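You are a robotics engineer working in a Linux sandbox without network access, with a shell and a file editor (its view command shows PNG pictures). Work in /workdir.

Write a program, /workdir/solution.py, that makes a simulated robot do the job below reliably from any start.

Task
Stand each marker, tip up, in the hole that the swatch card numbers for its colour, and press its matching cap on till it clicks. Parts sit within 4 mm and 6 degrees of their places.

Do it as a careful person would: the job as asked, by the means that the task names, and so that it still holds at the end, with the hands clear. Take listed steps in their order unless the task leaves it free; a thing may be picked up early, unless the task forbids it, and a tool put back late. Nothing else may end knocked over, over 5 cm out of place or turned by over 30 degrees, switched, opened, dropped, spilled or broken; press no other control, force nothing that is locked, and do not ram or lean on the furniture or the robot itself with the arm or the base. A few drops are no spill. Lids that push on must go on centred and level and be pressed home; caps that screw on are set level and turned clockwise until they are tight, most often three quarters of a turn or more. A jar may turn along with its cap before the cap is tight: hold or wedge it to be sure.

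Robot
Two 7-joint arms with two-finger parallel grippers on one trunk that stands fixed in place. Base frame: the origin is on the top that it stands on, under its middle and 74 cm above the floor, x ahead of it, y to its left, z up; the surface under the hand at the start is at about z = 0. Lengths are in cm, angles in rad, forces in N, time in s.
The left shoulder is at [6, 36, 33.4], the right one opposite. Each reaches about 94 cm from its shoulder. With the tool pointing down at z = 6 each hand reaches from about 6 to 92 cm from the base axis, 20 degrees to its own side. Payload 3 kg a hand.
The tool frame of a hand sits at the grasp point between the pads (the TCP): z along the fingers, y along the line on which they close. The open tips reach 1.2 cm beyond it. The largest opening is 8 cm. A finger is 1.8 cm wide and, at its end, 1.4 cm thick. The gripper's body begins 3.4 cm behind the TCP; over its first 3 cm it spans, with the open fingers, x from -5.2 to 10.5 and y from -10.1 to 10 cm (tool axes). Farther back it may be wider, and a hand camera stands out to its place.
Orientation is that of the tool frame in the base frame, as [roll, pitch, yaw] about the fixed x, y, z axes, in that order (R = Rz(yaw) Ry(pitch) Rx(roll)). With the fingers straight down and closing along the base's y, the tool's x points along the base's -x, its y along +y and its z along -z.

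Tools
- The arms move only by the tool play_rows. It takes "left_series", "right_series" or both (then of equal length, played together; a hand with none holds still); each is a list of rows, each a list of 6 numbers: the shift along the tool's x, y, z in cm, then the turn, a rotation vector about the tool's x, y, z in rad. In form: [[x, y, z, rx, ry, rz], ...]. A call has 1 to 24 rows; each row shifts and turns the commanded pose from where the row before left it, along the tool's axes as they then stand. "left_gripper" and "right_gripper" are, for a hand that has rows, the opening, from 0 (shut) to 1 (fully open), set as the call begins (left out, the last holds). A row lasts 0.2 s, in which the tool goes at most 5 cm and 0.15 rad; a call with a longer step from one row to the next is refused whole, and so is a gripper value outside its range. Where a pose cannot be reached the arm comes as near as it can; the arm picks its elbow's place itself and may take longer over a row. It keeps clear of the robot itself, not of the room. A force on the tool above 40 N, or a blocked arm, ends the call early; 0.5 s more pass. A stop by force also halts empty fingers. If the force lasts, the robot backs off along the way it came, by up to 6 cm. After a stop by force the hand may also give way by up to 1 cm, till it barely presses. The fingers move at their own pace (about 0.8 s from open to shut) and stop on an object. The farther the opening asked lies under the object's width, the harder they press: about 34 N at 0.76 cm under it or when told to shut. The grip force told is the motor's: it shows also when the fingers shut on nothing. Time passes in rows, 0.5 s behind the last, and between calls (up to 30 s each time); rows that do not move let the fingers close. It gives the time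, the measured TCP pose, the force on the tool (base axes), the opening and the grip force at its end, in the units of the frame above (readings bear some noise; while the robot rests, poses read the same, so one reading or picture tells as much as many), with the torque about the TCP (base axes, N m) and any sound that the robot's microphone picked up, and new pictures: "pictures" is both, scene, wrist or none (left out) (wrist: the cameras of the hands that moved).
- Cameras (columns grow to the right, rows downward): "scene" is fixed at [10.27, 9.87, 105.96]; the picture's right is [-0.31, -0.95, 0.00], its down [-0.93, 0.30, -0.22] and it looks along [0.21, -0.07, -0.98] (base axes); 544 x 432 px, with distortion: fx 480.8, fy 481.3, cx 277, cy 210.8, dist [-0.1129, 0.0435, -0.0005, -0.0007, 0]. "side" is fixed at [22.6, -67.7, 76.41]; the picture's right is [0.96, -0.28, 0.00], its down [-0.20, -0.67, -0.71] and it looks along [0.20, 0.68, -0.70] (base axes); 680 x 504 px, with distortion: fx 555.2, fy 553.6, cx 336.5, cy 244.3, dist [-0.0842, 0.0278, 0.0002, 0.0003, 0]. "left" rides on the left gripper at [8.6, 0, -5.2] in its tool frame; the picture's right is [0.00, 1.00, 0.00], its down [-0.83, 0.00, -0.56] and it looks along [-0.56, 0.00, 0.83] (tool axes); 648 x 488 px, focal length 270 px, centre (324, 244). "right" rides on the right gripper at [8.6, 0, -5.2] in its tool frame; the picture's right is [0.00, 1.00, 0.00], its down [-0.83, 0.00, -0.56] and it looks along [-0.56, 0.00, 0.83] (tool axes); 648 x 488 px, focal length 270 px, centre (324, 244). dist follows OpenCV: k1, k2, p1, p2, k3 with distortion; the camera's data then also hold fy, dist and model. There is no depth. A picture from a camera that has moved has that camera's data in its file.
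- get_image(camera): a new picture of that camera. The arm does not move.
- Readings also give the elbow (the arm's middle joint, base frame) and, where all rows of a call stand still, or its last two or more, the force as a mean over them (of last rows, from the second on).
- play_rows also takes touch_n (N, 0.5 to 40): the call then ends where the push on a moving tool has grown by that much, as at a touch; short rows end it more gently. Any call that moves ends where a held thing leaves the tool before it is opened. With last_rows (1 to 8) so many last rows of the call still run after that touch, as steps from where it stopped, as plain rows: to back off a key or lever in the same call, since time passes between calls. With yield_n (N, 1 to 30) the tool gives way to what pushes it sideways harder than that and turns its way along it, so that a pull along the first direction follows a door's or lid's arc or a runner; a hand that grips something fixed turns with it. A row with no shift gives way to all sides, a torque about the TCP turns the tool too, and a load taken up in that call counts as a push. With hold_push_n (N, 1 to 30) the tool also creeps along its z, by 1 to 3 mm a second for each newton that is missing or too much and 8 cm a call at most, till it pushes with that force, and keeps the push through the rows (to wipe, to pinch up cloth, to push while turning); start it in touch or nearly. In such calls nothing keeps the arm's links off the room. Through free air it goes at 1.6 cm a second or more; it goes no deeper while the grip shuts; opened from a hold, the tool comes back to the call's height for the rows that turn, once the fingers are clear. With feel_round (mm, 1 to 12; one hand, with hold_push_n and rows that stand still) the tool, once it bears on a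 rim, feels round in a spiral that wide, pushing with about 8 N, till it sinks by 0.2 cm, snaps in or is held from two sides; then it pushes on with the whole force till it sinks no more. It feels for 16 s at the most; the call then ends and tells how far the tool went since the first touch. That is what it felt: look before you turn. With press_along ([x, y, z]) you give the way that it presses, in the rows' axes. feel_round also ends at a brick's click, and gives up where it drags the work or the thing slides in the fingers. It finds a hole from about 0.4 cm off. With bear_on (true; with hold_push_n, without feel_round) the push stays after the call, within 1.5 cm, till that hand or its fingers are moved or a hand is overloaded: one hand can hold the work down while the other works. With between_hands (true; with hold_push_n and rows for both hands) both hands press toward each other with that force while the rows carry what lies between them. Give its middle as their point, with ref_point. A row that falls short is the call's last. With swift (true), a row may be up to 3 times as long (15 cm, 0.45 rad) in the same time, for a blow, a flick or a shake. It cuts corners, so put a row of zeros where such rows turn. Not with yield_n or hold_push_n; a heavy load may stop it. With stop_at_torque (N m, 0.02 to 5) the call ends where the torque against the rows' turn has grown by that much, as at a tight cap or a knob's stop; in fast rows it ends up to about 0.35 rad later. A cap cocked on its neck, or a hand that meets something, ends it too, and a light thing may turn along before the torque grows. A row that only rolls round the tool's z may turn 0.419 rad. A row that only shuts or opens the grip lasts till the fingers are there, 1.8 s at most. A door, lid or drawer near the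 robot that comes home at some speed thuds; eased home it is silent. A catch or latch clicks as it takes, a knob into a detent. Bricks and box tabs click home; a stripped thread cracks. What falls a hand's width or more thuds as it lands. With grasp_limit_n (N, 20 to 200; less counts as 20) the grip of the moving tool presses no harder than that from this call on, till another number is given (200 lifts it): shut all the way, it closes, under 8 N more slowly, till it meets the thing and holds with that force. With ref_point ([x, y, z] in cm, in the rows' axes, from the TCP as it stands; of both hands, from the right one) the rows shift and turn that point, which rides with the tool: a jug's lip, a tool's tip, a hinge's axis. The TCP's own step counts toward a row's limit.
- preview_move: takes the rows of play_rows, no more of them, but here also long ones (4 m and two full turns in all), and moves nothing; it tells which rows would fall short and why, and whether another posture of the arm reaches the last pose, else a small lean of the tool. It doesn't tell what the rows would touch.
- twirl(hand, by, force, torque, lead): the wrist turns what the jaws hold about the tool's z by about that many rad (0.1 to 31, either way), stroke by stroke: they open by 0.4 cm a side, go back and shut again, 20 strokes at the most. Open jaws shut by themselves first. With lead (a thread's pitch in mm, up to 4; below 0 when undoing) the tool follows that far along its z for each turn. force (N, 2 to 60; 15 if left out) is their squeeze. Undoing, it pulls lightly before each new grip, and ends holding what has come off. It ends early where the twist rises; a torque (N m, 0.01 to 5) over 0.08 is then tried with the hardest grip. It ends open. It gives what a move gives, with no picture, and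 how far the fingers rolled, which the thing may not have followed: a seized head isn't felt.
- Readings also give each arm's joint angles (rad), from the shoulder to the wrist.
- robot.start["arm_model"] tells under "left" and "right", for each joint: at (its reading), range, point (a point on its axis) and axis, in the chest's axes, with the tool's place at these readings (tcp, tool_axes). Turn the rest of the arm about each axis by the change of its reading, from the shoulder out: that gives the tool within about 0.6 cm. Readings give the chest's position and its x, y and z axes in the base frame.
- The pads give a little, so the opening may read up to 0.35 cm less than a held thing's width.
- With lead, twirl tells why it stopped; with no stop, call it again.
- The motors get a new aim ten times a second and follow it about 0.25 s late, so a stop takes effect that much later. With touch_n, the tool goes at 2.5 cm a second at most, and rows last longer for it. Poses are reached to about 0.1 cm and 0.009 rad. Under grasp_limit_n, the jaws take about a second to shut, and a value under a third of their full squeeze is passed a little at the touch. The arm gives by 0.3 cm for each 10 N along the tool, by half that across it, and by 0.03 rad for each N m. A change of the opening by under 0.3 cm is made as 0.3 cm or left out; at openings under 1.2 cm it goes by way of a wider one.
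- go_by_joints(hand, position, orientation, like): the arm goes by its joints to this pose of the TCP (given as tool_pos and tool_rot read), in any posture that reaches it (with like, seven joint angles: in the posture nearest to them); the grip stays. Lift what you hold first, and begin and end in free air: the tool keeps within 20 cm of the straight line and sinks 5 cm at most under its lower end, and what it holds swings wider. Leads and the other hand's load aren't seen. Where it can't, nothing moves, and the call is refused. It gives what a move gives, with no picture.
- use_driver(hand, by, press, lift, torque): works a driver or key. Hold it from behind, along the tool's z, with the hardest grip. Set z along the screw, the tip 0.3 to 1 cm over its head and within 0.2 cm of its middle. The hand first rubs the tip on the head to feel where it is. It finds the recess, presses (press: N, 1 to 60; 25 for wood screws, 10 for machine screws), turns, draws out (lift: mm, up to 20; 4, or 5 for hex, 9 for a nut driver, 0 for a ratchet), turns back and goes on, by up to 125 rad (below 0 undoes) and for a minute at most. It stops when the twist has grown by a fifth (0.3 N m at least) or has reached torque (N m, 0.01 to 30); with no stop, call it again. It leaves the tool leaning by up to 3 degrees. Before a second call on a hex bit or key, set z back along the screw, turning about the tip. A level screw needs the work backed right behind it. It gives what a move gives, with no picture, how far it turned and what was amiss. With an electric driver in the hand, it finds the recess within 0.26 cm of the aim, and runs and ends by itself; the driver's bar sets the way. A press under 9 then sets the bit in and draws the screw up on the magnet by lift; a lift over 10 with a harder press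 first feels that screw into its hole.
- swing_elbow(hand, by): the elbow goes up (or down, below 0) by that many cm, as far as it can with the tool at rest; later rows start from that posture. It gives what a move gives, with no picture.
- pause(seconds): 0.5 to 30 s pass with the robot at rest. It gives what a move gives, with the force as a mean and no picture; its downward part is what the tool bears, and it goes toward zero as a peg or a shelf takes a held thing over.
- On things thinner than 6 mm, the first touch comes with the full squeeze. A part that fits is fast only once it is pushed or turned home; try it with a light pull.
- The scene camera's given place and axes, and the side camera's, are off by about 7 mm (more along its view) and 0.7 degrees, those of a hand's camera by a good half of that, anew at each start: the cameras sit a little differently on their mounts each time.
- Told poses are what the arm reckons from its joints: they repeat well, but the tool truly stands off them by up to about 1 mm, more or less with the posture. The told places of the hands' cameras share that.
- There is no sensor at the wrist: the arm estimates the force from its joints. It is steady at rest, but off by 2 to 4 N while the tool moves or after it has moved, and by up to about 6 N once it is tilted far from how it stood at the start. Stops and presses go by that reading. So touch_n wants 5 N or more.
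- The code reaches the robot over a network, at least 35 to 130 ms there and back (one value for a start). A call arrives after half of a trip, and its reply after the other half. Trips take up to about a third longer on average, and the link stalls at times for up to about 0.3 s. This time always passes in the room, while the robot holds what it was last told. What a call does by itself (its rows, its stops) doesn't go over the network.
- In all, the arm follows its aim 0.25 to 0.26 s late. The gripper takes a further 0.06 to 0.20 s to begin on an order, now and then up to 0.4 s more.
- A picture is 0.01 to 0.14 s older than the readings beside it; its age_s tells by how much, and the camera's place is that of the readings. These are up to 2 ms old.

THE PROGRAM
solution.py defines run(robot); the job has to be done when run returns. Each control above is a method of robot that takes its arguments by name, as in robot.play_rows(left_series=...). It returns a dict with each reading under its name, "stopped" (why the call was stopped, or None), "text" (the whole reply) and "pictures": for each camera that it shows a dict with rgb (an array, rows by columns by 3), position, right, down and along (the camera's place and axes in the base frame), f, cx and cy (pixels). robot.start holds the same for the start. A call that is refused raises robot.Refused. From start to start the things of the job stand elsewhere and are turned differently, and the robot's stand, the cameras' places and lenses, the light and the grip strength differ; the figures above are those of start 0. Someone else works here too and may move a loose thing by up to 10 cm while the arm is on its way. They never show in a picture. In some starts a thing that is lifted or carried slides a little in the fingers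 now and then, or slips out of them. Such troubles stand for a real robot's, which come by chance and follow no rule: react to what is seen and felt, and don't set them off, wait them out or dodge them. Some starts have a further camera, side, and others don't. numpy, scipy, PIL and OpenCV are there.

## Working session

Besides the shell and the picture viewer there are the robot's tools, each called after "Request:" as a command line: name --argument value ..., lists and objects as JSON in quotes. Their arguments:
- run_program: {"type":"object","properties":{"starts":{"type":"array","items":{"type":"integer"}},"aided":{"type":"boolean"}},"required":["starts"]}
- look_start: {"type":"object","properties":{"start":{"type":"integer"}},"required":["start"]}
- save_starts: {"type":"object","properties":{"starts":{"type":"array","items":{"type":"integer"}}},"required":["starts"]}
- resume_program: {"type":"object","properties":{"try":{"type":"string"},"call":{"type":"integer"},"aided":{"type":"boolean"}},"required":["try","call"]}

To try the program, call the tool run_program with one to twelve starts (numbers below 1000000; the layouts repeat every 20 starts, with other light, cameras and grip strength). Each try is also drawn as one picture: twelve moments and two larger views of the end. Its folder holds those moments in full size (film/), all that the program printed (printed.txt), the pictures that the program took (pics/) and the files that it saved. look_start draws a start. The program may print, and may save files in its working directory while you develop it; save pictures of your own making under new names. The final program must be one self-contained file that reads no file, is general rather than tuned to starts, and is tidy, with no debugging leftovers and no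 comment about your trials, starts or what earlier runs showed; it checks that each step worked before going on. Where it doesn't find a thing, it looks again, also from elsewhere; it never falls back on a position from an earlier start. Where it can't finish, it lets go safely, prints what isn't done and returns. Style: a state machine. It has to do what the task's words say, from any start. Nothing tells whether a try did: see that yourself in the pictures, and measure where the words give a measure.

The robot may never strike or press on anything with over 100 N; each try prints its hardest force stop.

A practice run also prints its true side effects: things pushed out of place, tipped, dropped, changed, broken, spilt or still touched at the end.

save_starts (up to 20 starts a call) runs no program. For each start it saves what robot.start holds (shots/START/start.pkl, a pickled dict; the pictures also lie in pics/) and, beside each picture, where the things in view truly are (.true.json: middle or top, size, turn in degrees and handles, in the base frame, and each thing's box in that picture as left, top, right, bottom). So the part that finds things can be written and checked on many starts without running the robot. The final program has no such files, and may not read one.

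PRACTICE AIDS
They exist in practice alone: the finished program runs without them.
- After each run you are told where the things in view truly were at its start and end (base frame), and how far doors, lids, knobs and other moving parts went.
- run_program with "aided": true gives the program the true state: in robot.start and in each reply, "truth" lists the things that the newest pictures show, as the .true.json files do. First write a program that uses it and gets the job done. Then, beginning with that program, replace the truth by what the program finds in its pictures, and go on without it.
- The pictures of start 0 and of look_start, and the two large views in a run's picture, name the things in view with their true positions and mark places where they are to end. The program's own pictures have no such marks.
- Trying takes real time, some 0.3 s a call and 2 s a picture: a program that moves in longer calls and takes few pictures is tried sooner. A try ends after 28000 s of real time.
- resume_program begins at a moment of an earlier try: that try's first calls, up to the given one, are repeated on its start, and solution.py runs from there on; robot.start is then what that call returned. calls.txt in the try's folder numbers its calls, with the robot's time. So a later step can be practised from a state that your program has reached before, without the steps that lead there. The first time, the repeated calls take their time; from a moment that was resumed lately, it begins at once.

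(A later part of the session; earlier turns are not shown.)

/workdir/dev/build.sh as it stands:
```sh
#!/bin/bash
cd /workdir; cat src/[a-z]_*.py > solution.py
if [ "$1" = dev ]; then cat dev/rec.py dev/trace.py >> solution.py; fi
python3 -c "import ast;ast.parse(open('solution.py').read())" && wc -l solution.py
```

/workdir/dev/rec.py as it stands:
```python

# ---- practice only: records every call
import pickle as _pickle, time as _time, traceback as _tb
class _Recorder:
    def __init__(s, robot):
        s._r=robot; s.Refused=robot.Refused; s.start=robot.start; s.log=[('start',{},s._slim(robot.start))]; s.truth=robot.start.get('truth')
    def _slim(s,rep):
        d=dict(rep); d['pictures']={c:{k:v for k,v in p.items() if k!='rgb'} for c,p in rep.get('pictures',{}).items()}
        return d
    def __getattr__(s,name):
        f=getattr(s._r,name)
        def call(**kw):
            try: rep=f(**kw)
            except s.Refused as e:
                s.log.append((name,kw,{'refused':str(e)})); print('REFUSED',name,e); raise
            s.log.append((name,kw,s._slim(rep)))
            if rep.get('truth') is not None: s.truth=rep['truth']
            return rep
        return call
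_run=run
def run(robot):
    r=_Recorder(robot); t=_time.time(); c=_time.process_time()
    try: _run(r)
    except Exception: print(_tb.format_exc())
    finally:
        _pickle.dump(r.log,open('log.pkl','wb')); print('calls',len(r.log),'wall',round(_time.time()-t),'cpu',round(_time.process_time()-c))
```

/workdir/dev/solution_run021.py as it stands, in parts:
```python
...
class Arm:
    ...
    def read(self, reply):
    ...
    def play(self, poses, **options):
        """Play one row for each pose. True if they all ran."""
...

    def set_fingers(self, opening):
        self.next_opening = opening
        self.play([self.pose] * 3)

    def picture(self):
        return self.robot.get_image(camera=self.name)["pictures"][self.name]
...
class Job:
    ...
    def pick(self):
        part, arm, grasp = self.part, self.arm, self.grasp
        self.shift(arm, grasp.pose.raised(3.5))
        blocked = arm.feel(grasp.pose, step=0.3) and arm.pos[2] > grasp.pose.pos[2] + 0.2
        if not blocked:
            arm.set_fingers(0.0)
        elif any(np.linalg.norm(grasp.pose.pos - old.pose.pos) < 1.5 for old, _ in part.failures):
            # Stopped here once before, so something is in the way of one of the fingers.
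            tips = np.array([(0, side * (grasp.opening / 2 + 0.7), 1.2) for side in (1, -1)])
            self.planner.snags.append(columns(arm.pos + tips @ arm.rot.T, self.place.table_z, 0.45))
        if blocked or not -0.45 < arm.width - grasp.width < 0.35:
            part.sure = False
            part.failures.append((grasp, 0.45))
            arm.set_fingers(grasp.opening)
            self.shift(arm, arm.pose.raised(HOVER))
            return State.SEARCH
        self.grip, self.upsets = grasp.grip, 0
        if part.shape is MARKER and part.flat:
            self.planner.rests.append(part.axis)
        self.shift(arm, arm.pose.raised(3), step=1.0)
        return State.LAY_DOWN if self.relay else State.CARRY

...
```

```bash
cd /workdir && dev/build.sh && cmp solution.py dev/solution_run021.py && echo restored
```

```text
2058 solution.py
restored
```

```bash
cd /workdir && python3 - <<'E'
def sub(f,a,b):
    s=open(f).read(); assert s.count(a)==1,(f,a,s.count(a)); open(f,'w').write(s.replace(a,b))
sub('src/b_arm.py','''    def set_fingers(self, opening):
        self.next_opening = opening
        self.play([self.pose] * 3)
''','''    def set_fingers(self, opening):
        """False if a stop halted them on the way."""
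        self.next_opening = opening
        return self.play([self.pose] * 3)
''')
sub('src/h_job.py','''        if not blocked:
            arm.set_fingers(0.0)
''','''        if not blocked:
            blocked = not arm.set_fingers(0.0)
''')
E
dev/build.sh && diff dev/solution_run021.py solution.py; grep -n -A22 "def play(self" solution.py | tail -n 11; grep -n "self.stopped" solution.py; python3 -m pyflakes solution.py 2>/dev/null; grep -n -i -E "practice|debug|pickle|open\(|truth|start [0-9]|TODO" solution.py; sed -n 1,24p solution.py
```

```text
2059 solution.py
279a280
>         """False if a stop halted them on the way."""
281c282
<         self.play([self.pose] * 3)
---
>         return self.play([self.pose] * 3)
1883c1884
<             arm.set_fingers(0.0)
---
>             blocked = not arm.set_fingers(0.0)
256-            self.read(self.robot.play_rows(**{self.name + "_series": rows}, **options))
257-            lag, twist = self.pos - self.aim_pos, turn_between(self.aim_rot, self.rot)
258-            if self.stopped or np.linalg.norm(lag) > 1.5 or np.linalg.norm(twist) > 0.08:
259-                self.adopt_reading()
260-                return False
261-            if np.linalg.norm(self.force) < 6:
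262-                # The commanded pose is never told: in free air the readings keep its reckoning true.
263-                self.aim_pos = self.aim_pos + 0.3 * lag
264-                self.aim_rot = self.aim_rot @ Rotation.from_rotvec(0.3 * twist).as_matrix()
265-        return True
266-
132:        self.stopped = reply.get("stopped")
258:            if self.stopped or np.linalg.norm(lag) > 1.5 or np.linalg.norm(twist) > 0.08:
"""Stand eight markers in the holes that the swatch card gives their colours, and cap them.

Lengths are in cm, forces in N, and headings and tilts in degrees.
"""
from collections import namedtuple
from contextlib import suppress
from enum import Enum, auto
from functools import cache, partial
from heapq import heappop, heappush, merge
from itertools import chain, islice, product

import cv2
import numpy as np
from scipy.optimize import least_squares, linear_sum_assignment
from scipy.spatial import cKDTree
from scipy.spatial.transform import Rotation

UP = np.array([0.0, 0.0, 1.0])


# ---------------------------------------------------------------- geometry

def unit(v):
    return v / np.maximum(np.linalg.norm(v, axis=-1, keepdims=True), 1e-9)
```

```bash
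cd /workdir && wc -l solution.py && diff solution.py dev/solution_run021.py; ls runs | tail -20; python3 -c "import ast;ast.parse(open('solution.py').read())"
```

```text
2059 solution.py
280d279
<         """False if a stop halted them on the way."""
282c281
<         return self.play([self.pose] * 3)
---
>         self.play([self.pose] * 3)
1884c1883
<             blocked = not arm.set_fingers(0.0)
---
>             arm.set_fingers(0.0)
020_start115
020_start116
020_start117
020_start119
020_start127
020_start130
020_start135
021_start121
021_start122
021_start123
021_start126
021_start129
021_start131
021_start132
021_start133
021_start137
021_start138
021_start152
021_start153
022_start152
```

```bash
cd /workdir && sed -n 225,300p solution.py && grep -n "set_fingers" solution.py && sed -n 1855,1925p solution.py; ls runs | sed 's/.*_start//' | sort -n | uniq | tr '\n' ' '
```

```text
            return
        self.adopt_reading()

    def fly(self, goal):
        """Go straight to goal through free air, keeping the elbow from drifting. True if it got there."""
        def rows_ahead():
            reached = self.track(self.joints, poses[:ROWS_PER_CALL], False)
            return next((i for i, joints in enumerate(reached) if abs(joints[2]) > 0.6), len(reached))

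        poses = self.pose.line_to(goal, 4.0, 0.125) + [goal]
        while poses:
            if rows_ahead() < min(3, len(poses)):
                self.straighten()
            count = max(rows_ahead(), 3)
            if not self.play(poses[:count]):
                return False
            poses = poses[count:]
        return True

    def play(self, poses, **options):
        """Play one row for each pose. True if they all ran."""
        if self.next_opening is not None:
            options[self.name + "_gripper"] = float(min(self.next_opening / FULL_OPENING, 1))
            self.next_opening = None
        for first in range(0, len(poses), ROWS_PER_CALL):
            rows = []
            for self.pose in poses[first:first + ROWS_PER_CALL]:
                rot = self.pose.rot
                shift = self.aim_rot.T @ (self.pose.pos - self.aim_pos)
                rows.append([*shift.tolist(), *turn_between(self.aim_rot, rot).tolist()])
                self.aim_pos, self.aim_rot = self.pose.pos, rot
            self.read(self.robot.play_rows(**{self.name + "_series": rows}, **options))
            lag, twist = self.pos - self.aim_pos, turn_between(self.aim_rot, self.rot)
            if self.stopped or np.linalg.norm(lag) > 1.5 or np.linalg.norm(twist) > 0.08:
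                self.adopt_reading()
                return False
            if np.linalg.norm(self.force) < 6:
                # The commanded pose is never told: in free air the readings keep its reckoning true.
                self.aim_pos = self.aim_pos + 0.3 * lag
                self.aim_rot = self.aim_rot @ Rotation.from_rotvec(0.3 * twist).as_matrix()
        return True

    def move(self, *corners, step=4.0, turn=0.125, **options):
        """Go through these poses in straight lines, resting for a row at each corner."""
        poses, at = [], self.pose
        for corner in corners:
            poses += at.line_to(corner, step, turn) + [corner]
            at = corner
        return self.play(poses, **options)

    def feel(self, pose, force=6.0, step=0.5):
        """Go slowly to pose. True if something was touched on the way."""
        return not self.play(self.pose.line_to(pose, step, 0.05), touch_n=force)

    def set_fingers(self, opening):
        """False if a stop halted them on the way."""
        self.next_opening = opening
        return self.play([self.pose] * 3)

    def picture(self):
        return self.robot.get_image(camera=self.name)["pictures"][self.name]


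# ---------------------------------------------------------------- pictures

BODY_EDGE = np.array([(2.15, -8, -3.4), (2.15, 8, -3.4)])    # of the gripper, at the bottom of the picture
WOOD_HUE = 35


def box_corners(low, high):
    return np.array(list(product(*zip(low, high))), float)


def finger_boxes(opening):
    """One finger as boxes (low and high corner) in the tool frame, from tip to root."""
    half = opening / 2
279:    def set_fingers(self, opening):
1744:        self.arm.set_fingers(max(self.arm.width, self.grasp.width - 0.15) + 0.15 + 2 * RELEASE_GAP)
1884:            blocked = not arm.set_fingers(0.0)
1892:            arm.set_fingers(grasp.opening)
            part.tries = MOST_TRIES
        elif self.planner.seated(part, part.axis):
            return self.settle()
        return State.CHOOSE

    def approach(self):
        part, arm, grasp = self.part, self.arm, self.grasp
        part.tries += 1
        part.failures.append((grasp, 3.0))
        self.travel(arm, grasp.pose.raised(HOVER), grasp.opening)
        part.failures.pop()
        axis, support = fit_resting(part, View(arm))
        if support < WELL_SUPPORTED:
            return State.SEARCH
        pinch = (grasp.pose.pos - part.axis.end) @ part.axis.way
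        moved = axis.at(pinch) - part.axis.at(pinch)
        turned = hue_gap(heading_of(axis.way), heading_of(part.axis.way)) * (abs(axis.way[2]) < STEEP)
        part.axis = axis
        if np.linalg.norm(moved) > 0.4 or abs(turned) > 8:
            return State.CHOOSE
        pose = grasp.pose.shifted(moved * [1, 1, 0])
        self.grasp = grasp._replace(pose=pose._replace(az=pose.az + turned))
        return State.PICK

    def pick(self):
        part, arm, grasp = self.part, self.arm, self.grasp
        self.shift(arm, grasp.pose.raised(3.5))
        blocked = arm.feel(grasp.pose, step=0.3) and arm.pos[2] > grasp.pose.pos[2] + 0.2
        if not blocked:
            blocked = not arm.set_fingers(0.0)
        elif any(np.linalg.norm(grasp.pose.pos - old.pose.pos) < 1.5 for old, _ in part.failures):
            # Stopped here once before, so something is in the way of one of the fingers.
            tips = np.array([(0, side * (grasp.opening / 2 + 0.7), 1.2) for side in (1, -1)])
            self.planner.snags.append(columns(arm.pos + tips @ arm.rot.T, self.place.table_z, 0.45))
        if blocked or not -0.45 < arm.width - grasp.width < 0.35:
            part.sure = False
            part.failures.append((grasp, 0.45))
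            arm.set_fingers(grasp.opening)
            self.shift(arm, arm.pose.raised(HOVER))
            return State.SEARCH
        self.grip, self.upsets = grasp.grip, 0
        if part.shape is MARKER and part.flat:
            self.planner.rests.append(part.axis)
        self.shift(arm, arm.pose.raised(3), step=1.0)
        return State.LAY_DOWN if self.relay else State.CARRY

    def lay_down(self):
        """On a free spot, or else back where it was."""
        part, arm = self.part, self.arm
        spots = self.planner.lay_bys(part, arm, self.grip, arm.width) if self.upsets < 3 else ()
        pose, spot = next((both for both in spots if self.route(arm, both[0].raised(4))), (self.grasp.pose, None))
        self.travel(arm, pose.raised(4))
        arm.feel(pose, step=0.35)
        if not spot:
            part.failures.append((self.grasp, 3.0))
            self.let_go(part.axis, 5)
            return State.SEARCH
        self.let_go(laid_level(part, self.held_axis(), spot.end[2]), 5)
        part.sure = part.flat = True
        return State.CHOOSE

    def carry(self):
        part, arm, planner = self.part, self.arm, self.planner
        pose = planner.seating(part, arm, self.grip, planner.obstacles(part, part.marker))
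        if pose is None:
            return State.LAY_DOWN
        self.heading = pose.az
        self.travel(arm, pose.raised(HOLE_DEPTH + FIRST_LOOK))
        return State.STAND if part.shape is MARKER else State.PRESS

    def sight_hole(self, view):
0 1 2 3 4 5 6 7 8 9 10 12 13 14 16 17 18 19 20 21 22 23 24 25 26 27 29 31 32 34 35 37 38 39 43 48 56 60 62 65 67 68 69 71 73 74 75 76 79 81 83 84 86 87 89 90 92 96 97 98 99 100 101 102 103 104 105 106 107 108 109 110 111 112 113 114 115 116 117 118 119 121 122 123 126 127 129 130 131 132 133 135 137 138 152 153 
```

Request:
run_program --starts '[172,192,140,144,145,147,148,150,154,155,156,159]' --aided false

```text
start 172: the program ran to its end; ended at 1021 s after 589 calls; force stops 0; side effects: none; picture: runs/023_start172/film.png
truly, at the start (base frame, cm): broad marker middle [31.6, 24.5, 2.5], turned 90.0 degrees; broad marker middle [31.7, -11.0, 2.5], turned 90.0 degrees; broad marker middle [31.7, -20.0, 2.5], turned 90.0 degrees; broad marker middle [31.6, 33.5, 2.5], turned 90.0 degrees; broad marker middle [31.7, -15.5, 2.5], turned 90.0 degrees; broad marker middle [31.6, 20.0, 2.5], turned 90.0 degrees; broad marker middle [31.7, -24.5, 2.5], turned 90.0 degrees; broad marker middle [31.6, 29.0, 2.5], turned 90.0 degrees; marker cap middle [49.5, -5.5, 1.8], turned -3.0 degrees; marker cap middle [50.2, 20.7, 1.8], turned 51.0 degrees; marker cap middle [37.4, -7.7, 1.8], turned -66.0 degrees; marker cap middle [51.0, -15.3, 1.8], turned -101.0 degrees; marker cap middle [44.8, 16.7, 1.8], turned -47.0 degrees; marker cap middle [42.8, 1.8, 1.8], turned -70.0 degrees; marker cap middle [44.3, -9.9, 1.8], turned -101.0 degrees; marker cap middle [48.7, -11.3, 1.8], turned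 -13.0 degrees
truly, at the end (base frame, cm): broad marker middle [34.8, 11.7, 8.9], turned -90.0 degrees; broad marker middle [34.8, 6.9, 8.9], turned -90.0 degrees; broad marker middle [34.7, 2.1, 8.9], turned -90.0 degrees; broad marker middle [34.6, -2.7, 8.9], turned -91.0 degrees; broad marker middle [29.6, 11.8, 8.9], turned -90.0 degrees; broad marker middle [29.6, 6.9, 8.9], turned -90.0 degrees; broad marker middle [29.7, 2.1, 8.9], turned -90.0 degrees; broad marker middle [29.8, -2.7, 8.9], turned -90.0 degrees; marker cap middle [34.8, 11.7, 14.8], turned 25.0 degrees; marker cap middle [34.8, 6.9, 14.8], turned 14.0 degrees; marker cap middle [34.7, 2.1, 14.8], turned 15.0 degrees; marker cap middle [34.7, -2.7, 14.8], turned 15.0 degrees; marker cap middle [29.6, 11.8, 14.8], turned 15.0 degrees; marker cap middle [29.6, 6.9, 14.8], turned 14.0 degrees; marker cap middle [29.7, 2.1, 14.8], turned 8.0 degrees; marker cap middle [29.8, -2.7, 14.8], turned -42.0 degrees

start 192: the program ran to its end; ended at 975 s after 561 calls; force stops 0; side effects: none; picture: runs/023_start192/film.png
truly, at the start (base frame, cm): broad marker middle [31.6, 24.5, 2.5], turned 90.0 degrees; broad marker middle [31.7, -11.0, 2.5], turned 90.0 degrees; broad marker middle [31.7, -20.0, 2.5], turned 90.0 degrees; broad marker middle [31.6, 33.5, 2.5], turned 90.0 degrees; broad marker middle [31.7, -15.5, 2.5], turned 90.0 degrees; broad marker middle [31.6, 20.0, 2.5], turned 90.0 degrees; broad marker middle [31.7, -24.5, 2.5], turned 90.0 degrees; broad marker middle [31.6, 29.0, 2.5], turned 90.0 degrees; marker cap middle [49.5, -5.5, 1.8], turned -3.0 degrees; marker cap middle [50.2, 20.7, 1.8], turned 51.0 degrees; marker cap middle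 [37.4, -7.7, 1.8], turned -66.0 degrees; marker cap middle [51.0, -15.3, 1.8], turned -101.0 degrees; marker cap middle [44.8, 16.7, 1.8], turned -47.0 degrees; marker cap middle [42.8, 1.8, 1.8], turned -70.0 degrees; marker cap middle [44.3, -9.9, 1.8], turned -101.0 degrees; marker cap middle [48.7, -11.3, 1.8], turned -13.0 degrees
truly, at the end (base frame, cm): broad marker middle [34.6, 11.7, 8.9], turned -90.0 degrees; broad marker middle [34.8, 6.9, 8.9], turned -90.0 degrees; broad marker middle [34.7, 2.1, 8.9], turned -90.0 degrees; broad marker middle [34.7, -2.7, 8.9], turned -90.0 degrees; broad marker middle [29.7, 11.7, 8.9], turned -90.0 degrees; broad marker middle [29.8, 6.9, 8.9], turned -90.0 degrees; broad marker middle [29.7, 2.1, 8.9], turned -90.0 degrees; broad marker middle [29.7, -2.7, 8.9], turned -90.0 degrees; marker cap middle [34.6, 11.7, 14.8], turned 15.0 degrees; marker cap middle [34.8, 6.9, 14.8], turned 15.0 degrees; marker cap middle [34.7, 2.1, 14.8], turned -36.0 degrees; marker cap middle [34.6, -2.7, 14.8], turned 14.0 degrees; marker cap middle [29.7, 11.7, 14.8], turned 14.0 degrees; marker cap middle [29.8, 6.9, 14.8], turned 15.0 degrees; marker cap middle [29.7, 2.1, 14.8], turned 5.0 degrees; marker cap middle [29.7, -2.7, 14.8], turned 14.0 degrees

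start 140: the program ran to its end; ended at 979 s after 567 calls; force stops 0; side effects: none; picture: runs/023_start140/film.png
truly, at the start (base frame, cm): broad marker middle [31.6, 19.5, 2.5], turned 90.0 degrees; broad marker middle [31.6, -16.0, 2.5], turned 90.0 degrees; broad marker middle [31.6, -25.0, 2.5], turned 90.0 degrees; broad marker middle [31.6, 28.5, 2.5], turned 90.0 degrees; broad marker middle [31.6, -20.5, 2.5], turned 90.0 degrees; broad marker middle [31.6, 15.0, 2.5], turned 90.0 degrees; broad marker middle [31.6, -29.5, 2.5], turned 90.0 degrees; broad marker middle [31.6, 24.0, 2.5], turned 90.0 degrees; marker cap middle [46.7, -17.5, 1.8], turned -137.0 degrees; marker cap middle [47.3, 21.6, 1.8], turned -18.0 degrees; marker cap middle [43.4, -6.5, 1.8], turned -23.0 degrees; marker cap middle [47.4, -21.7, 1.8], turned -142.0 degrees; marker cap middle [42.4, 23.1, 1.8], turned -170.0 degrees; marker cap middle [43.6, 13.2, 1.8], turned 52.0 degrees; marker cap middle [47.6, -27.9, 1.8], turned -85.0 degrees; marker cap middle [46.5, -30.9, 1.8], turned 71.0 degrees
truly, at the end (base frame, cm): broad marker middle [34.6, 6.6, 8.9], turned -89.0 degrees; broad marker middle [34.8, 1.9, 8.9], turned -90.0 degrees; broad marker middle [34.8, -2.9, 8.9], turned -90.0 degrees; broad marker middle [34.6, -7.7, 8.9], turned -90.0 degrees; broad marker middle [29.7, 6.7, 8.9], turned -90.0 degrees; broad marker middle [29.7, 1.9, 8.9], turned -90.0 degrees; broad marker middle [29.6, -3.0, 8.9], turned -90.0 degrees; broad marker middle [29.6, -7.7, 8.9], turned -90.0 degrees; marker cap middle [34.6, 6.6, 14.8], turned 15.0 degrees; marker cap middle [34.8, 1.9, 14.8], turned 15.0 degrees; marker cap middle [34.8,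 -2.9, 14.8], turned 16.0 degrees; marker cap middle [34.6, -7.7, 14.8], turned 15.0 degrees; marker cap middle [29.7, 6.7, 14.8], turned 15.0 degrees; marker cap middle [29.7, 1.9, 14.8], turned 15.0 degrees; marker cap middle [29.6, -3.0, 14.8], turned 15.0 degrees; marker cap middle [29.6, -7.7, 14.8], turned 16.0 degrees

start 144: the program ran to its end; ended at 1099 s after 626 calls; force stops 0; side effects: none; picture: runs/023_start144/film.png
truly, at the start (base frame, cm): broad marker middle [26.6, 19.5, 2.5], turned 90.0 degrees; broad marker middle [26.7, -16.0, 2.5], turned 90.0 degrees; broad marker middle [26.7, -25.0, 2.5], turned 90.0 degrees; broad marker middle [26.6, 28.5, 2.5], turned 90.0 degrees; broad marker middle [26.7, -20.5, 2.5], turned 90.0 degrees; broad marker middle [26.6, 15.0, 2.5], turned 90.0 degrees; broad marker middle [26.7, -29.5, 2.5], turned 90.0 degrees; broad marker middle [26.6, 24.0, 2.5], turned 90.0 degrees; marker cap middle [42.8, -2.6, 1.8], turned -127.0 degrees; marker cap middle [43.8, 21.8, 1.8], turned 55.0 degrees; marker cap middle [45.4, 12.2, 1.8], turned -59.0 degrees; marker cap middle [45.7, -11.2, 1.8], turned 132.0 degrees; marker cap middle [43.1, 30.7, 1.8], turned 53.0 degrees; marker cap middle [37.5, 7.9, 1.8], turned -147.0 degrees; marker cap middle [46.1, -29.8, 1.8], turned -20.0 degrees; marker cap middle [39.5, 2.9, 1.8], turned -116.0 degrees
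truly, at the end (base frame, cm): broad marker middle [29.7, 6.7, 8.9], turned -90.0 degrees; broad marker middle [29.7, 1.9, 8.9], turned -90.0 degrees; broad marker middle [29.7, -2.9, 8.9], turned -89.0 degrees; broad marker middle [29.7, -7.7, 8.9], turned -90.0 degrees; broad marker middle [24.7, 6.8, 8.9], turned -90.0 degrees; broad marker middle [24.7, 2.0, 8.9], turned -90.0 degrees; broad marker middle [24.7, -2.9, 8.9], turned -90.0 degrees; broad marker middle [24.8, -7.7, 8.9], turned -89.0 degrees; marker cap middle [29.7, 6.7, 14.8], turned 16.0 degrees; marker cap middle [29.7, 1.9, 14.8], turned 15.0 degrees; marker cap middle [29.7, -2.9, 14.8], turned 16.0 degrees; marker cap middle [29.7, -7.7, 14.8], turned 15.0 degrees; marker cap middle [24.7, 6.8, 14.8], turned 15.0 degrees; marker cap middle [24.7, 2.0, 14.8], turned 16.0 degrees; marker cap middle [24.7, -2.9, 14.8], turned 15.0 degrees; marker cap middle [24.8, -7.7, 14.8], turned 15.0 degrees

start 145: the program ran to its end; ended at 965 s after 546 calls; force stops 0; side effects: none; picture: runs/023_start145/film.png
truly, at the start (base frame, cm): broad marker middle [26.6, 24.5, 2.5], turned 90.0 degrees; broad marker middle [26.7, -11.0, 2.5], turned 90.0 degrees; broad marker middle [26.7, -20.0, 2.5], turned 90.0 degrees; broad marker middle [26.6, 33.5, 2.5], turned 90.0 degrees; broad marker middle [26.7, -15.5, 2.5], turned 90.0 degrees; broad marker middle [26.6, 20.0, 2.5], turned 90.0 degrees; broad marker middle [26.7, -24.5, 2.5], turned 90.0 degrees; broad marker middle [26.6, 29.0, 2.5], turned 90.0 degrees; marker cap middle [44.7, 2.3, 1.8], turned 179.0 degrees; marker cap middle [44.8, 35.3, 1.8], turned -33.0 degrees; marker cap middle [42.9, 28.9, 1.8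], turned 156.0 degrees; marker cap middle [46.3, -17.1, 1.8], turned -115.0 degrees; marker cap middle [42.8, 20.9, 1.8], turned -104.0 degrees; marker cap middle [36.1, -3.9, 1.8], turned -173.0 degrees; marker cap middle [46.6, -11.0, 1.8], turned 4.0 degrees; marker cap middle [45.0, 10.7, 1.8], turned 56.0 degrees
truly, at the end (base frame, cm): broad marker middle [29.7, 11.8, 8.9], turned -90.0 degrees; broad marker middle [29.8, 7.0, 8.9], turned -90.0 degrees; broad marker middle [29.7, 2.2, 8.9], turned -90.0 degrees; broad marker middle [29.6, -2.7, 8.9], turned -90.0 degrees; broad marker middle [24.8, 11.7, 8.9], turned -90.0 degrees; broad marker middle [24.8, 6.9, 8.9], turned -90.0 degrees; broad marker middle [24.7, 2.2, 8.9], turned -90.0 degrees; broad marker middle [24.7, -2.8, 8.9], turned -90.0 degrees; marker cap middle [29.7, 11.8, 14.8], turned 16.0 degrees; marker cap middle [29.8, 6.9, 14.8], turned 15.0 degrees; marker cap middle [29.7, 2.1, 14.8], turned 14.0 degrees; marker cap middle [29.6, -2.7, 14.8], turned 16.0 degrees; marker cap middle [24.8, 11.7, 14.8], turned 15.0 degrees; marker cap middle [24.8, 6.9, 14.8], turned 15.0 degrees; marker cap middle [24.7, 2.2, 14.8], turned 14.0 degrees; marker cap middle [24.7, -2.8, 14.8], turned 17.0 degrees

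start 147: the program ran to its end; ended at 2826 s after 1540 calls; force stops 0; side effects: none; picture: runs/023_start147/film.png
truly, at the start (base frame, cm): broad marker middle [31.6, 9.5, 2.5], turned 90.0 degrees; broad marker middle [31.6, -26.0, 2.5], turned 90.0 degrees; broad marker middle [31.6, -35.0, 2.5], turned 90.0 degrees; broad marker middle [31.6, 18.5, 2.5], turned 90.0 degrees; broad marker middle [31.6, -30.5, 2.5], turned 90.0 degrees; broad marker middle [31.6, 5.0, 2.5], turned 90.0 degrees; broad marker middle [31.6, -39.5, 2.5], turned 90.0 degrees; broad marker middle [31.6, 14.0, 2.5], turned 90.0 degrees; marker cap middle [51.8, -12.1, 1.8], turned 20.0 degrees; marker cap middle [51.6, 20.2, 1.8], turned -39.0 degrees; marker cap middle [50.4, 1.8, 1.8], turned 2.0 degrees; marker cap middle [53.6, -43.7, 1.4], turned -62.0 degrees; marker cap middle [46.7, 2.1, 1.8], turned 92.0 degrees; marker cap middle [42.1, -16.5, 1.8], turned 126.0 degrees; marker cap middle [47.7, -37.4, 1.8], turned -62.0 degrees; marker cap middle [45.5, -11.2, 1.8], turned -96.0 degrees
truly, at the end (base frame, cm): broad marker middle [34.7, -3.3, 8.9], turned -90.0 degrees; broad marker middle [34.7, -8.1, 8.9], turned -120.0 degrees; broad marker middle [34.7, -12.9, 8.9], turned -90.0 degrees; broad marker middle [34.7, -17.7, 8.9], turned -90.0 degrees; broad marker middle [29.8, -3.3, 8.9], turned -90.0 degrees; broad marker middle [29.7, -8.1, 8.9], turned -90.0 degrees; broad marker middle [29.8, -12.9, 8.9], turned -90.0 degrees; broad marker middle [29.6, -17.7, 8.9], turned -94.0 degrees; marker cap middle [34.7, -3.3, 14.8], turned 15.0 degrees; marker cap middle [46.8, 12.7, 3.4], turned 180.0 degrees; marker cap middle [34.7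, -12.9, 14.8], turned 15.0 degrees; marker cap middle [34.7, -17.7, 14.8], turned 75.0 degrees; marker cap middle [29.8, -3.3, 14.8], turned 15.0 degrees; marker cap middle [41.4, -19.3, 3.4], turned -174.0 degrees; marker cap middle [29.8, -12.9, 14.8], turned 15.0 degrees; marker cap middle [29.6, -17.7, 14.8], turned 15.0 degrees
Not done: the cap of hue 1 degrees is not in its place.
Not done: the cap of hue 228 degrees is not in its place.

start 148: the program ran to its end; ended at 1060 s after 616 calls; force stops 0; side effects: none; picture: runs/023_start148/film.png
truly, at the start (base frame, cm): broad marker middle [26.6, 19.5, 2.5], turned 90.0 degrees; broad marker middle [26.6, -16.0, 2.5], turned 90.0 degrees; broad marker middle [26.6, -25.0, 2.5], turned 90.0 degrees; broad marker middle [26.6, 28.5, 2.5], turned 90.0 degrees; broad marker middle [26.6, -20.5, 2.5], turned 90.0 degrees; broad marker middle [26.6, 15.0, 2.5], turned 90.0 degrees; broad marker middle [26.6, -29.5, 2.5], turned 90.0 degrees; broad marker middle [26.6, 24.0, 2.5], turned 90.0 degrees; marker cap middle [45.6, -18.3, 1.8], turned 79.0 degrees; marker cap middle [42.1, 28.8, 1.8], turned -96.0 degrees; marker cap middle [36.3, 31.6, 1.8], turned -127.0 degrees; marker cap middle [44.9, -13.8, 1.8], turned -147.0 degrees; marker cap middle [43.2, 36.6, 0.7], turned -30.0 degrees; marker cap middle [35.0, 1.4, 1.8], turned -147.0 degrees; marker cap middle [42.6, -30.8, 1.8], turned -4.0 degrees; marker cap middle [43.2, -4.0, 1.8], turned 10.0 degrees
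truly, at the end (base frame, cm): broad marker middle [29.7, 6.7, 8.9], turned -90.0 degrees; broad marker middle [29.8, 1.9, 8.9], turned -90.0 degrees; broad marker middle [29.7, -2.9, 8.9], turned -90.0 degrees; broad marker middle [29.6, -7.7, 8.9], turned -90.0 degrees; broad marker middle [24.8, 6.7, 8.9], turned -90.0 degrees; broad marker middle [24.8, 1.9, 8.9], turned -90.0 degrees; broad marker middle [24.7, -2.9, 8.9], turned -90.0 degrees; broad marker middle [24.7, -7.7, 8.9], turned -90.0 degrees; marker cap middle [29.7, 6.7, 14.8], turned 15.0 degrees; marker cap middle [29.8, 1.9, 14.8], turned 15.0 degrees; marker cap middle [29.7, -2.9, 14.8], turned 15.0 degrees; marker cap middle [29.6, -7.7, 14.8], turned 75.0 degrees; marker cap middle [24.8, 6.7, 14.8], turned -115.0 degrees; marker cap middle [24.8, 1.9, 14.8], turned 21.0 degrees; marker cap middle [24.7, -2.9, 14.8], turned 15.0 degrees; marker cap middle [24.7, -7.7, 14.8], turned 15.0 degrees

start 150: the program ran to its end; ended at 915 s after 545 calls; force stops 0; side effects: none; picture: runs/023_start150/film.png
truly, at the start (base frame, cm): broad marker middle [26.6, 9.5, 2.5], turned 90.0 degrees; broad marker middle [26.6, -26.0, 2.5], turned 90.0 degrees; broad marker middle [26.6, -35.0, 2.5], turned 90.0 degrees; broad marker middle [26.6, 18.5, 2.5], turned 90.0 degrees; broad marker middle [26.6, -30.5, 2.5], turned 90.0 degrees; broad marker middle [26.6, 5.0, 2.5], turned 90.0 degrees; broad marker middle [26.6, -39.5, 2.5], turned 90.0 degrees; broad marker middle [26.6, 14.0, 2.5], turned 90.0 degrees; marker cap middle [42.7, -39.6, 1.8], turned 67.0 degrees; marker cap middle [30.3, 22.7, 1.8], turned -14.0 degrees; marker cap middle [42.0, 10.6,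 1.8], turned 64.0 degrees; marker cap middle [42.2, -34.0, 1.8], turned 126.0 degrees; marker cap middle [37.0, -8.2, 1.8], turned 7.0 degrees; marker cap middle [42.4, 5.1, 1.8], turned -92.0 degrees; marker cap middle [41.4, -19.5, 1.8], turned -58.0 degrees; marker cap middle [42.1, -15.3, 1.8], turned -49.0 degrees
truly, at the end (base frame, cm): broad marker middle [29.7, -3.3, 8.9], turned -90.0 degrees; broad marker middle [29.7, -8.0, 8.9], turned -56.0 degrees; broad marker middle [29.8, -12.9, 8.9], turned -90.0 degrees; broad marker middle [29.7, -17.7, 8.9], turned -90.0 degrees; broad marker middle [24.7, -3.3, 8.9], turned -90.0 degrees; broad marker middle [24.8, -8.1, 8.9], turned -90.0 degrees; broad marker middle [24.7, -12.9, 8.9], turned -91.0 degrees; broad marker middle [24.8, -17.6, 8.9], turned -89.0 degrees; marker cap middle [29.7, -3.3, 14.8], turned 14.0 degrees; marker cap middle [29.7, -8.0, 14.8], turned -16.0 degrees; marker cap middle [29.8, -12.9, 14.8], turned 15.0 degrees; marker cap middle [29.7, -17.7, 14.8], turned 14.0 degrees; marker cap middle [24.7, -3.3, 14.8], turned 16.0 degrees; marker cap middle [24.8, -8.1, 14.8], turned 15.0 degrees; marker cap middle [24.7, -12.9, 14.8], turned 15.0 degrees; marker cap middle [24.8, -17.6, 14.8], turned 15.0 degrees

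start 154: the program ran to its end; ended at 1050 s after 620 calls; force stops 0; side effects: none; picture: runs/023_start154/film.png
truly, at the start (base frame, cm): broad marker middle [26.6, 19.5, 2.5], turned 90.0 degrees; broad marker middle [26.6, -16.0, 2.5], turned 90.0 degrees; broad marker middle [26.6, -25.0, 2.5], turned 90.0 degrees; broad marker middle [26.6, 28.5, 2.5], turned 90.0 degrees; broad marker middle [26.6, -20.5, 2.5], turned 90.0 degrees; broad marker middle [26.6, 15.0, 2.5], turned 90.0 degrees; broad marker middle [26.6, -29.5, 2.5], turned 90.0 degrees; broad marker middle [26.6, 24.0, 2.5], turned 90.0 degrees; marker cap middle [46.3, -18.2, 1.8], turned -124.0 degrees; marker cap middle [41.2, 16.9, 1.8], turned -178.0 degrees; marker cap middle [44.6, 38.2, 0.7], turned 43.0 degrees; marker cap middle [43.3, -10.0, 1.8], turned -172.0 degrees; marker cap middle [38.5, 6.0, 1.8], turned -143.0 degrees; marker cap middle [37.2, 17.2, 1.8], turned 52.0 degrees; marker cap middle [45.6, -13.8, 1.8], turned 102.0 degrees; marker cap middle [42.0, -24.7, 1.8], turned -69.0 degrees
truly, at the end (base frame, cm): broad marker middle [29.7, 6.7, 8.9], turned -90.0 degrees; broad marker middle [29.8, 1.9, 8.9], turned -90.0 degrees; broad marker middle [29.8, -2.9, 8.9], turned -90.0 degrees; broad marker middle [29.8, -7.8, 8.9], turned -90.0 degrees; broad marker middle [24.8, 6.7, 8.9], turned -90.0 degrees; broad marker middle [24.7, 2.0, 8.9], turned -90.0 degrees; broad marker middle [24.6, -3.0, 8.9], turned -90.0 degrees; broad marker middle [24.8, -7.8, 8.9], turned -90.0 degrees; marker cap middle [48.5, -22.1, 0.7], turned 7.0 degrees; marker cap middle [29.8, 1.9, 14.8], turned 15.0 degrees; marker cap middle [29.8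, -2.9, 14.8], turned -15.0 degrees; marker cap middle [29.8, -7.8, 14.8], turned 15.0 degrees; marker cap middle [24.8, 6.7, 14.8], turned 3.0 degrees; marker cap middle [24.7, 2.0, 14.8], turned 15.0 degrees; marker cap middle [24.6, -3.0, 14.8], turned 15.0 degrees; marker cap middle [24.8, -7.8, 14.8], turned 15.0 degrees
Not done: the cap of hue 184 degrees is not in its place.

start 155: the program ran to its end; ended at 1053 s after 591 calls; force stops 0; side effects: none; picture: runs/023_start155/film.png
truly, at the start (base frame, cm): broad marker middle [26.6, 24.5, 2.5], turned 90.0 degrees; broad marker middle [26.6, -11.0, 2.5], turned 90.0 degrees; broad marker middle [26.6, -20.0, 2.5], turned 90.0 degrees; broad marker middle [26.6, 33.5, 2.5], turned 90.0 degrees; broad marker middle [26.6, -15.5, 2.5], turned 90.0 degrees; broad marker middle [26.6, 20.0, 2.5], turned 90.0 degrees; broad marker middle [26.6, -24.5, 2.5], turned 90.0 degrees; broad marker middle [26.6, 29.0, 2.5], turned 90.0 degrees; marker cap middle [44.5, 9.6, 1.8], turned 41.0 degrees; marker cap middle [34.4, 11.6, 1.8], turned 59.0 degrees; marker cap middle [42.5, 19.9, 1.8], turned 136.0 degrees; marker cap middle [40.8, 2.7, 1.8], turned 3.0 degrees; marker cap middle [47.5, 41.5, 0.7], turned -124.0 degrees; marker cap middle [38.8, 36.4, 1.8], turned -127.0 degrees; marker cap middle [41.9, -6.2, 1.8], turned -157.0 degrees; marker cap middle [43.2, -22.6, 1.8], turned 104.0 degrees
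truly, at the end (base frame, cm): broad marker middle [29.7, 11.7, 8.9], turned -90.0 degrees; broad marker middle [29.7, 7.0, 8.9], turned -90.0 degrees; broad marker middle [29.7, 2.2, 8.9], turned -90.0 degrees; broad marker middle [29.7, -2.8, 8.9], turned -90.0 degrees; broad marker middle [24.8, 11.7, 8.9], turned -90.0 degrees; broad marker middle [24.7, 7.0, 8.9], turned -90.0 degrees; broad marker middle [24.6, 2.0, 8.9], turned -90.0 degrees; broad marker middle [24.7, -2.8, 8.9], turned -90.0 degrees; marker cap middle [29.7, 11.7, 14.8], turned 2.0 degrees; marker cap middle [29.7, 7.0, 14.8], turned -15.0 degrees; marker cap middle [29.7, 2.2, 14.8], turned 16.0 degrees; marker cap middle [29.7, -2.8, 14.8], turned 16.0 degrees; marker cap middle [24.8, 11.7, 14.8], turned -105.0 degrees; marker cap middle [24.7, 7.0, 14.8], turned 16.0 degrees; marker cap middle [24.6, 2.0, 14.8], turned 15.0 degrees; marker cap middle [24.7, -2.8, 14.8], turned 15.0 degrees

start 156: the program ran to its end; ended at 916 s after 541 calls; force stops 0; side effects: none; picture: runs/023_start156/film.png
truly, at the start (base frame, cm): broad marker middle [26.6, 19.5, 2.5], turned 90.0 degrees; broad marker middle [26.6, -16.0, 2.5], turned 90.0 degrees; broad marker middle [26.6, -25.0, 2.5], turned 90.0 degrees; broad marker middle [26.6, 28.5, 2.5], turned 90.0 degrees; broad marker middle [26.6, -20.5, 2.5], turned 90.0 degrees; broad marker middle [26.6, 15.0, 2.5], turned 90.0 degrees; broad marker middle [26.6, -29.5, 2.5], turned 90.0 degrees; broad marker middle [26.6, 24.0, 2.5], turned 90.0 degrees; marker cap middle [45.0, -1.6, 1.8], turned 102.0 degrees; marker cap middle [45.8, 33.6, 1.8], turned -146.0 degrees; marker cap middle [42.6, 19.8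, 1.8], turned 74.0 degrees; marker cap middle [46.2, -30.5, 1.8], turned 76.0 degrees; marker cap middle [39.5, 35.8, 0.7], turned 111.0 degrees; marker cap middle [46.7, 24.6, 1.8], turned -98.0 degrees; marker cap middle [45.1, 7.5, 1.8], turned 126.0 degrees; marker cap middle [41.3, 3.7, 1.8], turned 130.0 degrees
truly, at the end (base frame, cm): broad marker middle [29.8, 6.7, 8.9], turned -90.0 degrees; broad marker middle [29.7, 1.9, 8.9], turned -90.0 degrees; broad marker middle [29.7, -2.9, 8.9], turned -90.0 degrees; broad marker middle [29.6, -7.8, 8.9], turned -90.0 degrees; broad marker middle [24.8, 6.7, 8.9], turned -90.0 degrees; broad marker middle [24.6, 1.9, 8.9], turned -90.0 degrees; broad marker middle [24.7, -2.9, 8.9], turned -90.0 degrees; broad marker middle [24.6, -7.7, 8.9], turned -90.0 degrees; marker cap middle [29.8, 6.7, 14.8], turned 15.0 degrees; marker cap middle [29.7, 1.9, 14.8], turned 14.0 degrees; marker cap middle [29.7, -2.9, 14.8], turned 13.0 degrees; marker cap middle [29.6, -7.8, 14.8], turned 9.0 degrees; marker cap middle [24.8, 6.7, 14.8], turned -127.0 degrees; marker cap middle [24.6, 1.9, 14.8], turned 15.0 degrees; marker cap middle [24.7, -2.9, 14.8], turned 15.0 degrees; marker cap middle [24.6, -7.7, 14.8], turned 15.0 degrees

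start 159: the program ran to its end; ended at 1078 s after 608 calls; force stops 0; side effects: none; picture: runs/023_start159/film.png
truly, at the start (base frame, cm): broad marker middle [31.6, 14.5, 2.5], turned 90.0 degrees; broad marker middle [31.7, -21.0, 2.5], turned 90.0 degrees; broad marker middle [31.7, -30.0, 2.5], turned 90.0 degrees; broad marker middle [31.6, 23.5, 2.5], turned 90.0 degrees; broad marker middle [31.7, -25.5, 2.5], turned 90.0 degrees; broad marker middle [31.6, 10.0, 2.5], turned 90.0 degrees; broad marker middle [31.7, -34.5, 2.5], turned 90.0 degrees; broad marker middle [31.6, 19.0, 2.5], turned 90.0 degrees; marker cap middle [46.3, 4.4, 1.8], turned 176.0 degrees; marker cap middle [50.2, 13.2, 1.8], turned -167.0 degrees; marker cap middle [29.6, 30.7, 0.7], turned 109.0 degrees; marker cap middle [53.5, -33.8, 1.4], turned -68.0 degrees; marker cap middle [39.8, 0.2, 1.8], turned 119.0 degrees; marker cap middle [35.0, 27.2, 1.8], turned -172.0 degrees; marker cap middle [45.8, -26.2, 1.8], turned 123.0 degrees; marker cap middle [50.4, 6.6, 1.8], turned 57.0 degrees
truly, at the end (base frame, cm): broad marker middle [34.7, 1.8, 8.9], turned -118.0 degrees; broad marker middle [34.7, -3.1, 8.9], turned -62.0 degrees; broad marker middle [34.7, -7.9, 8.9], turned -90.0 degrees; broad marker middle [34.8, -12.7, 8.9], turned -90.0 degrees; broad marker middle [29.8, 1.7, 8.9], turned -90.0 degrees; broad marker middle [29.8, -3.1, 8.9], turned -90.0 degrees; broad marker middle [29.8, -7.8, 8.9], turned -81.0 degrees; broad marker middle [29.8, -12.7, 8.9], turned -90.0 degrees; marker cap middle [34.7, 1.8, 14.8], turned 15.0 degrees; marker cap middle [34.7, -3.1, 14.8], turned -26.0 degrees; marker cap middle [34.7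, -8.0, 14.8], turned 157.0 degrees; marker cap middle [34.8, -12.7, 14.8], turned 80.0 degrees; marker cap middle [29.8, 1.7, 14.8], turned 15.0 degrees; marker cap middle [29.8, -3.1, 14.8], turned 17.0 degrees; marker cap middle [29.8, -7.8, 14.8], turned 15.0 degrees; marker cap middle [29.8, -12.7, 14.8], turned 20.0 degrees
```

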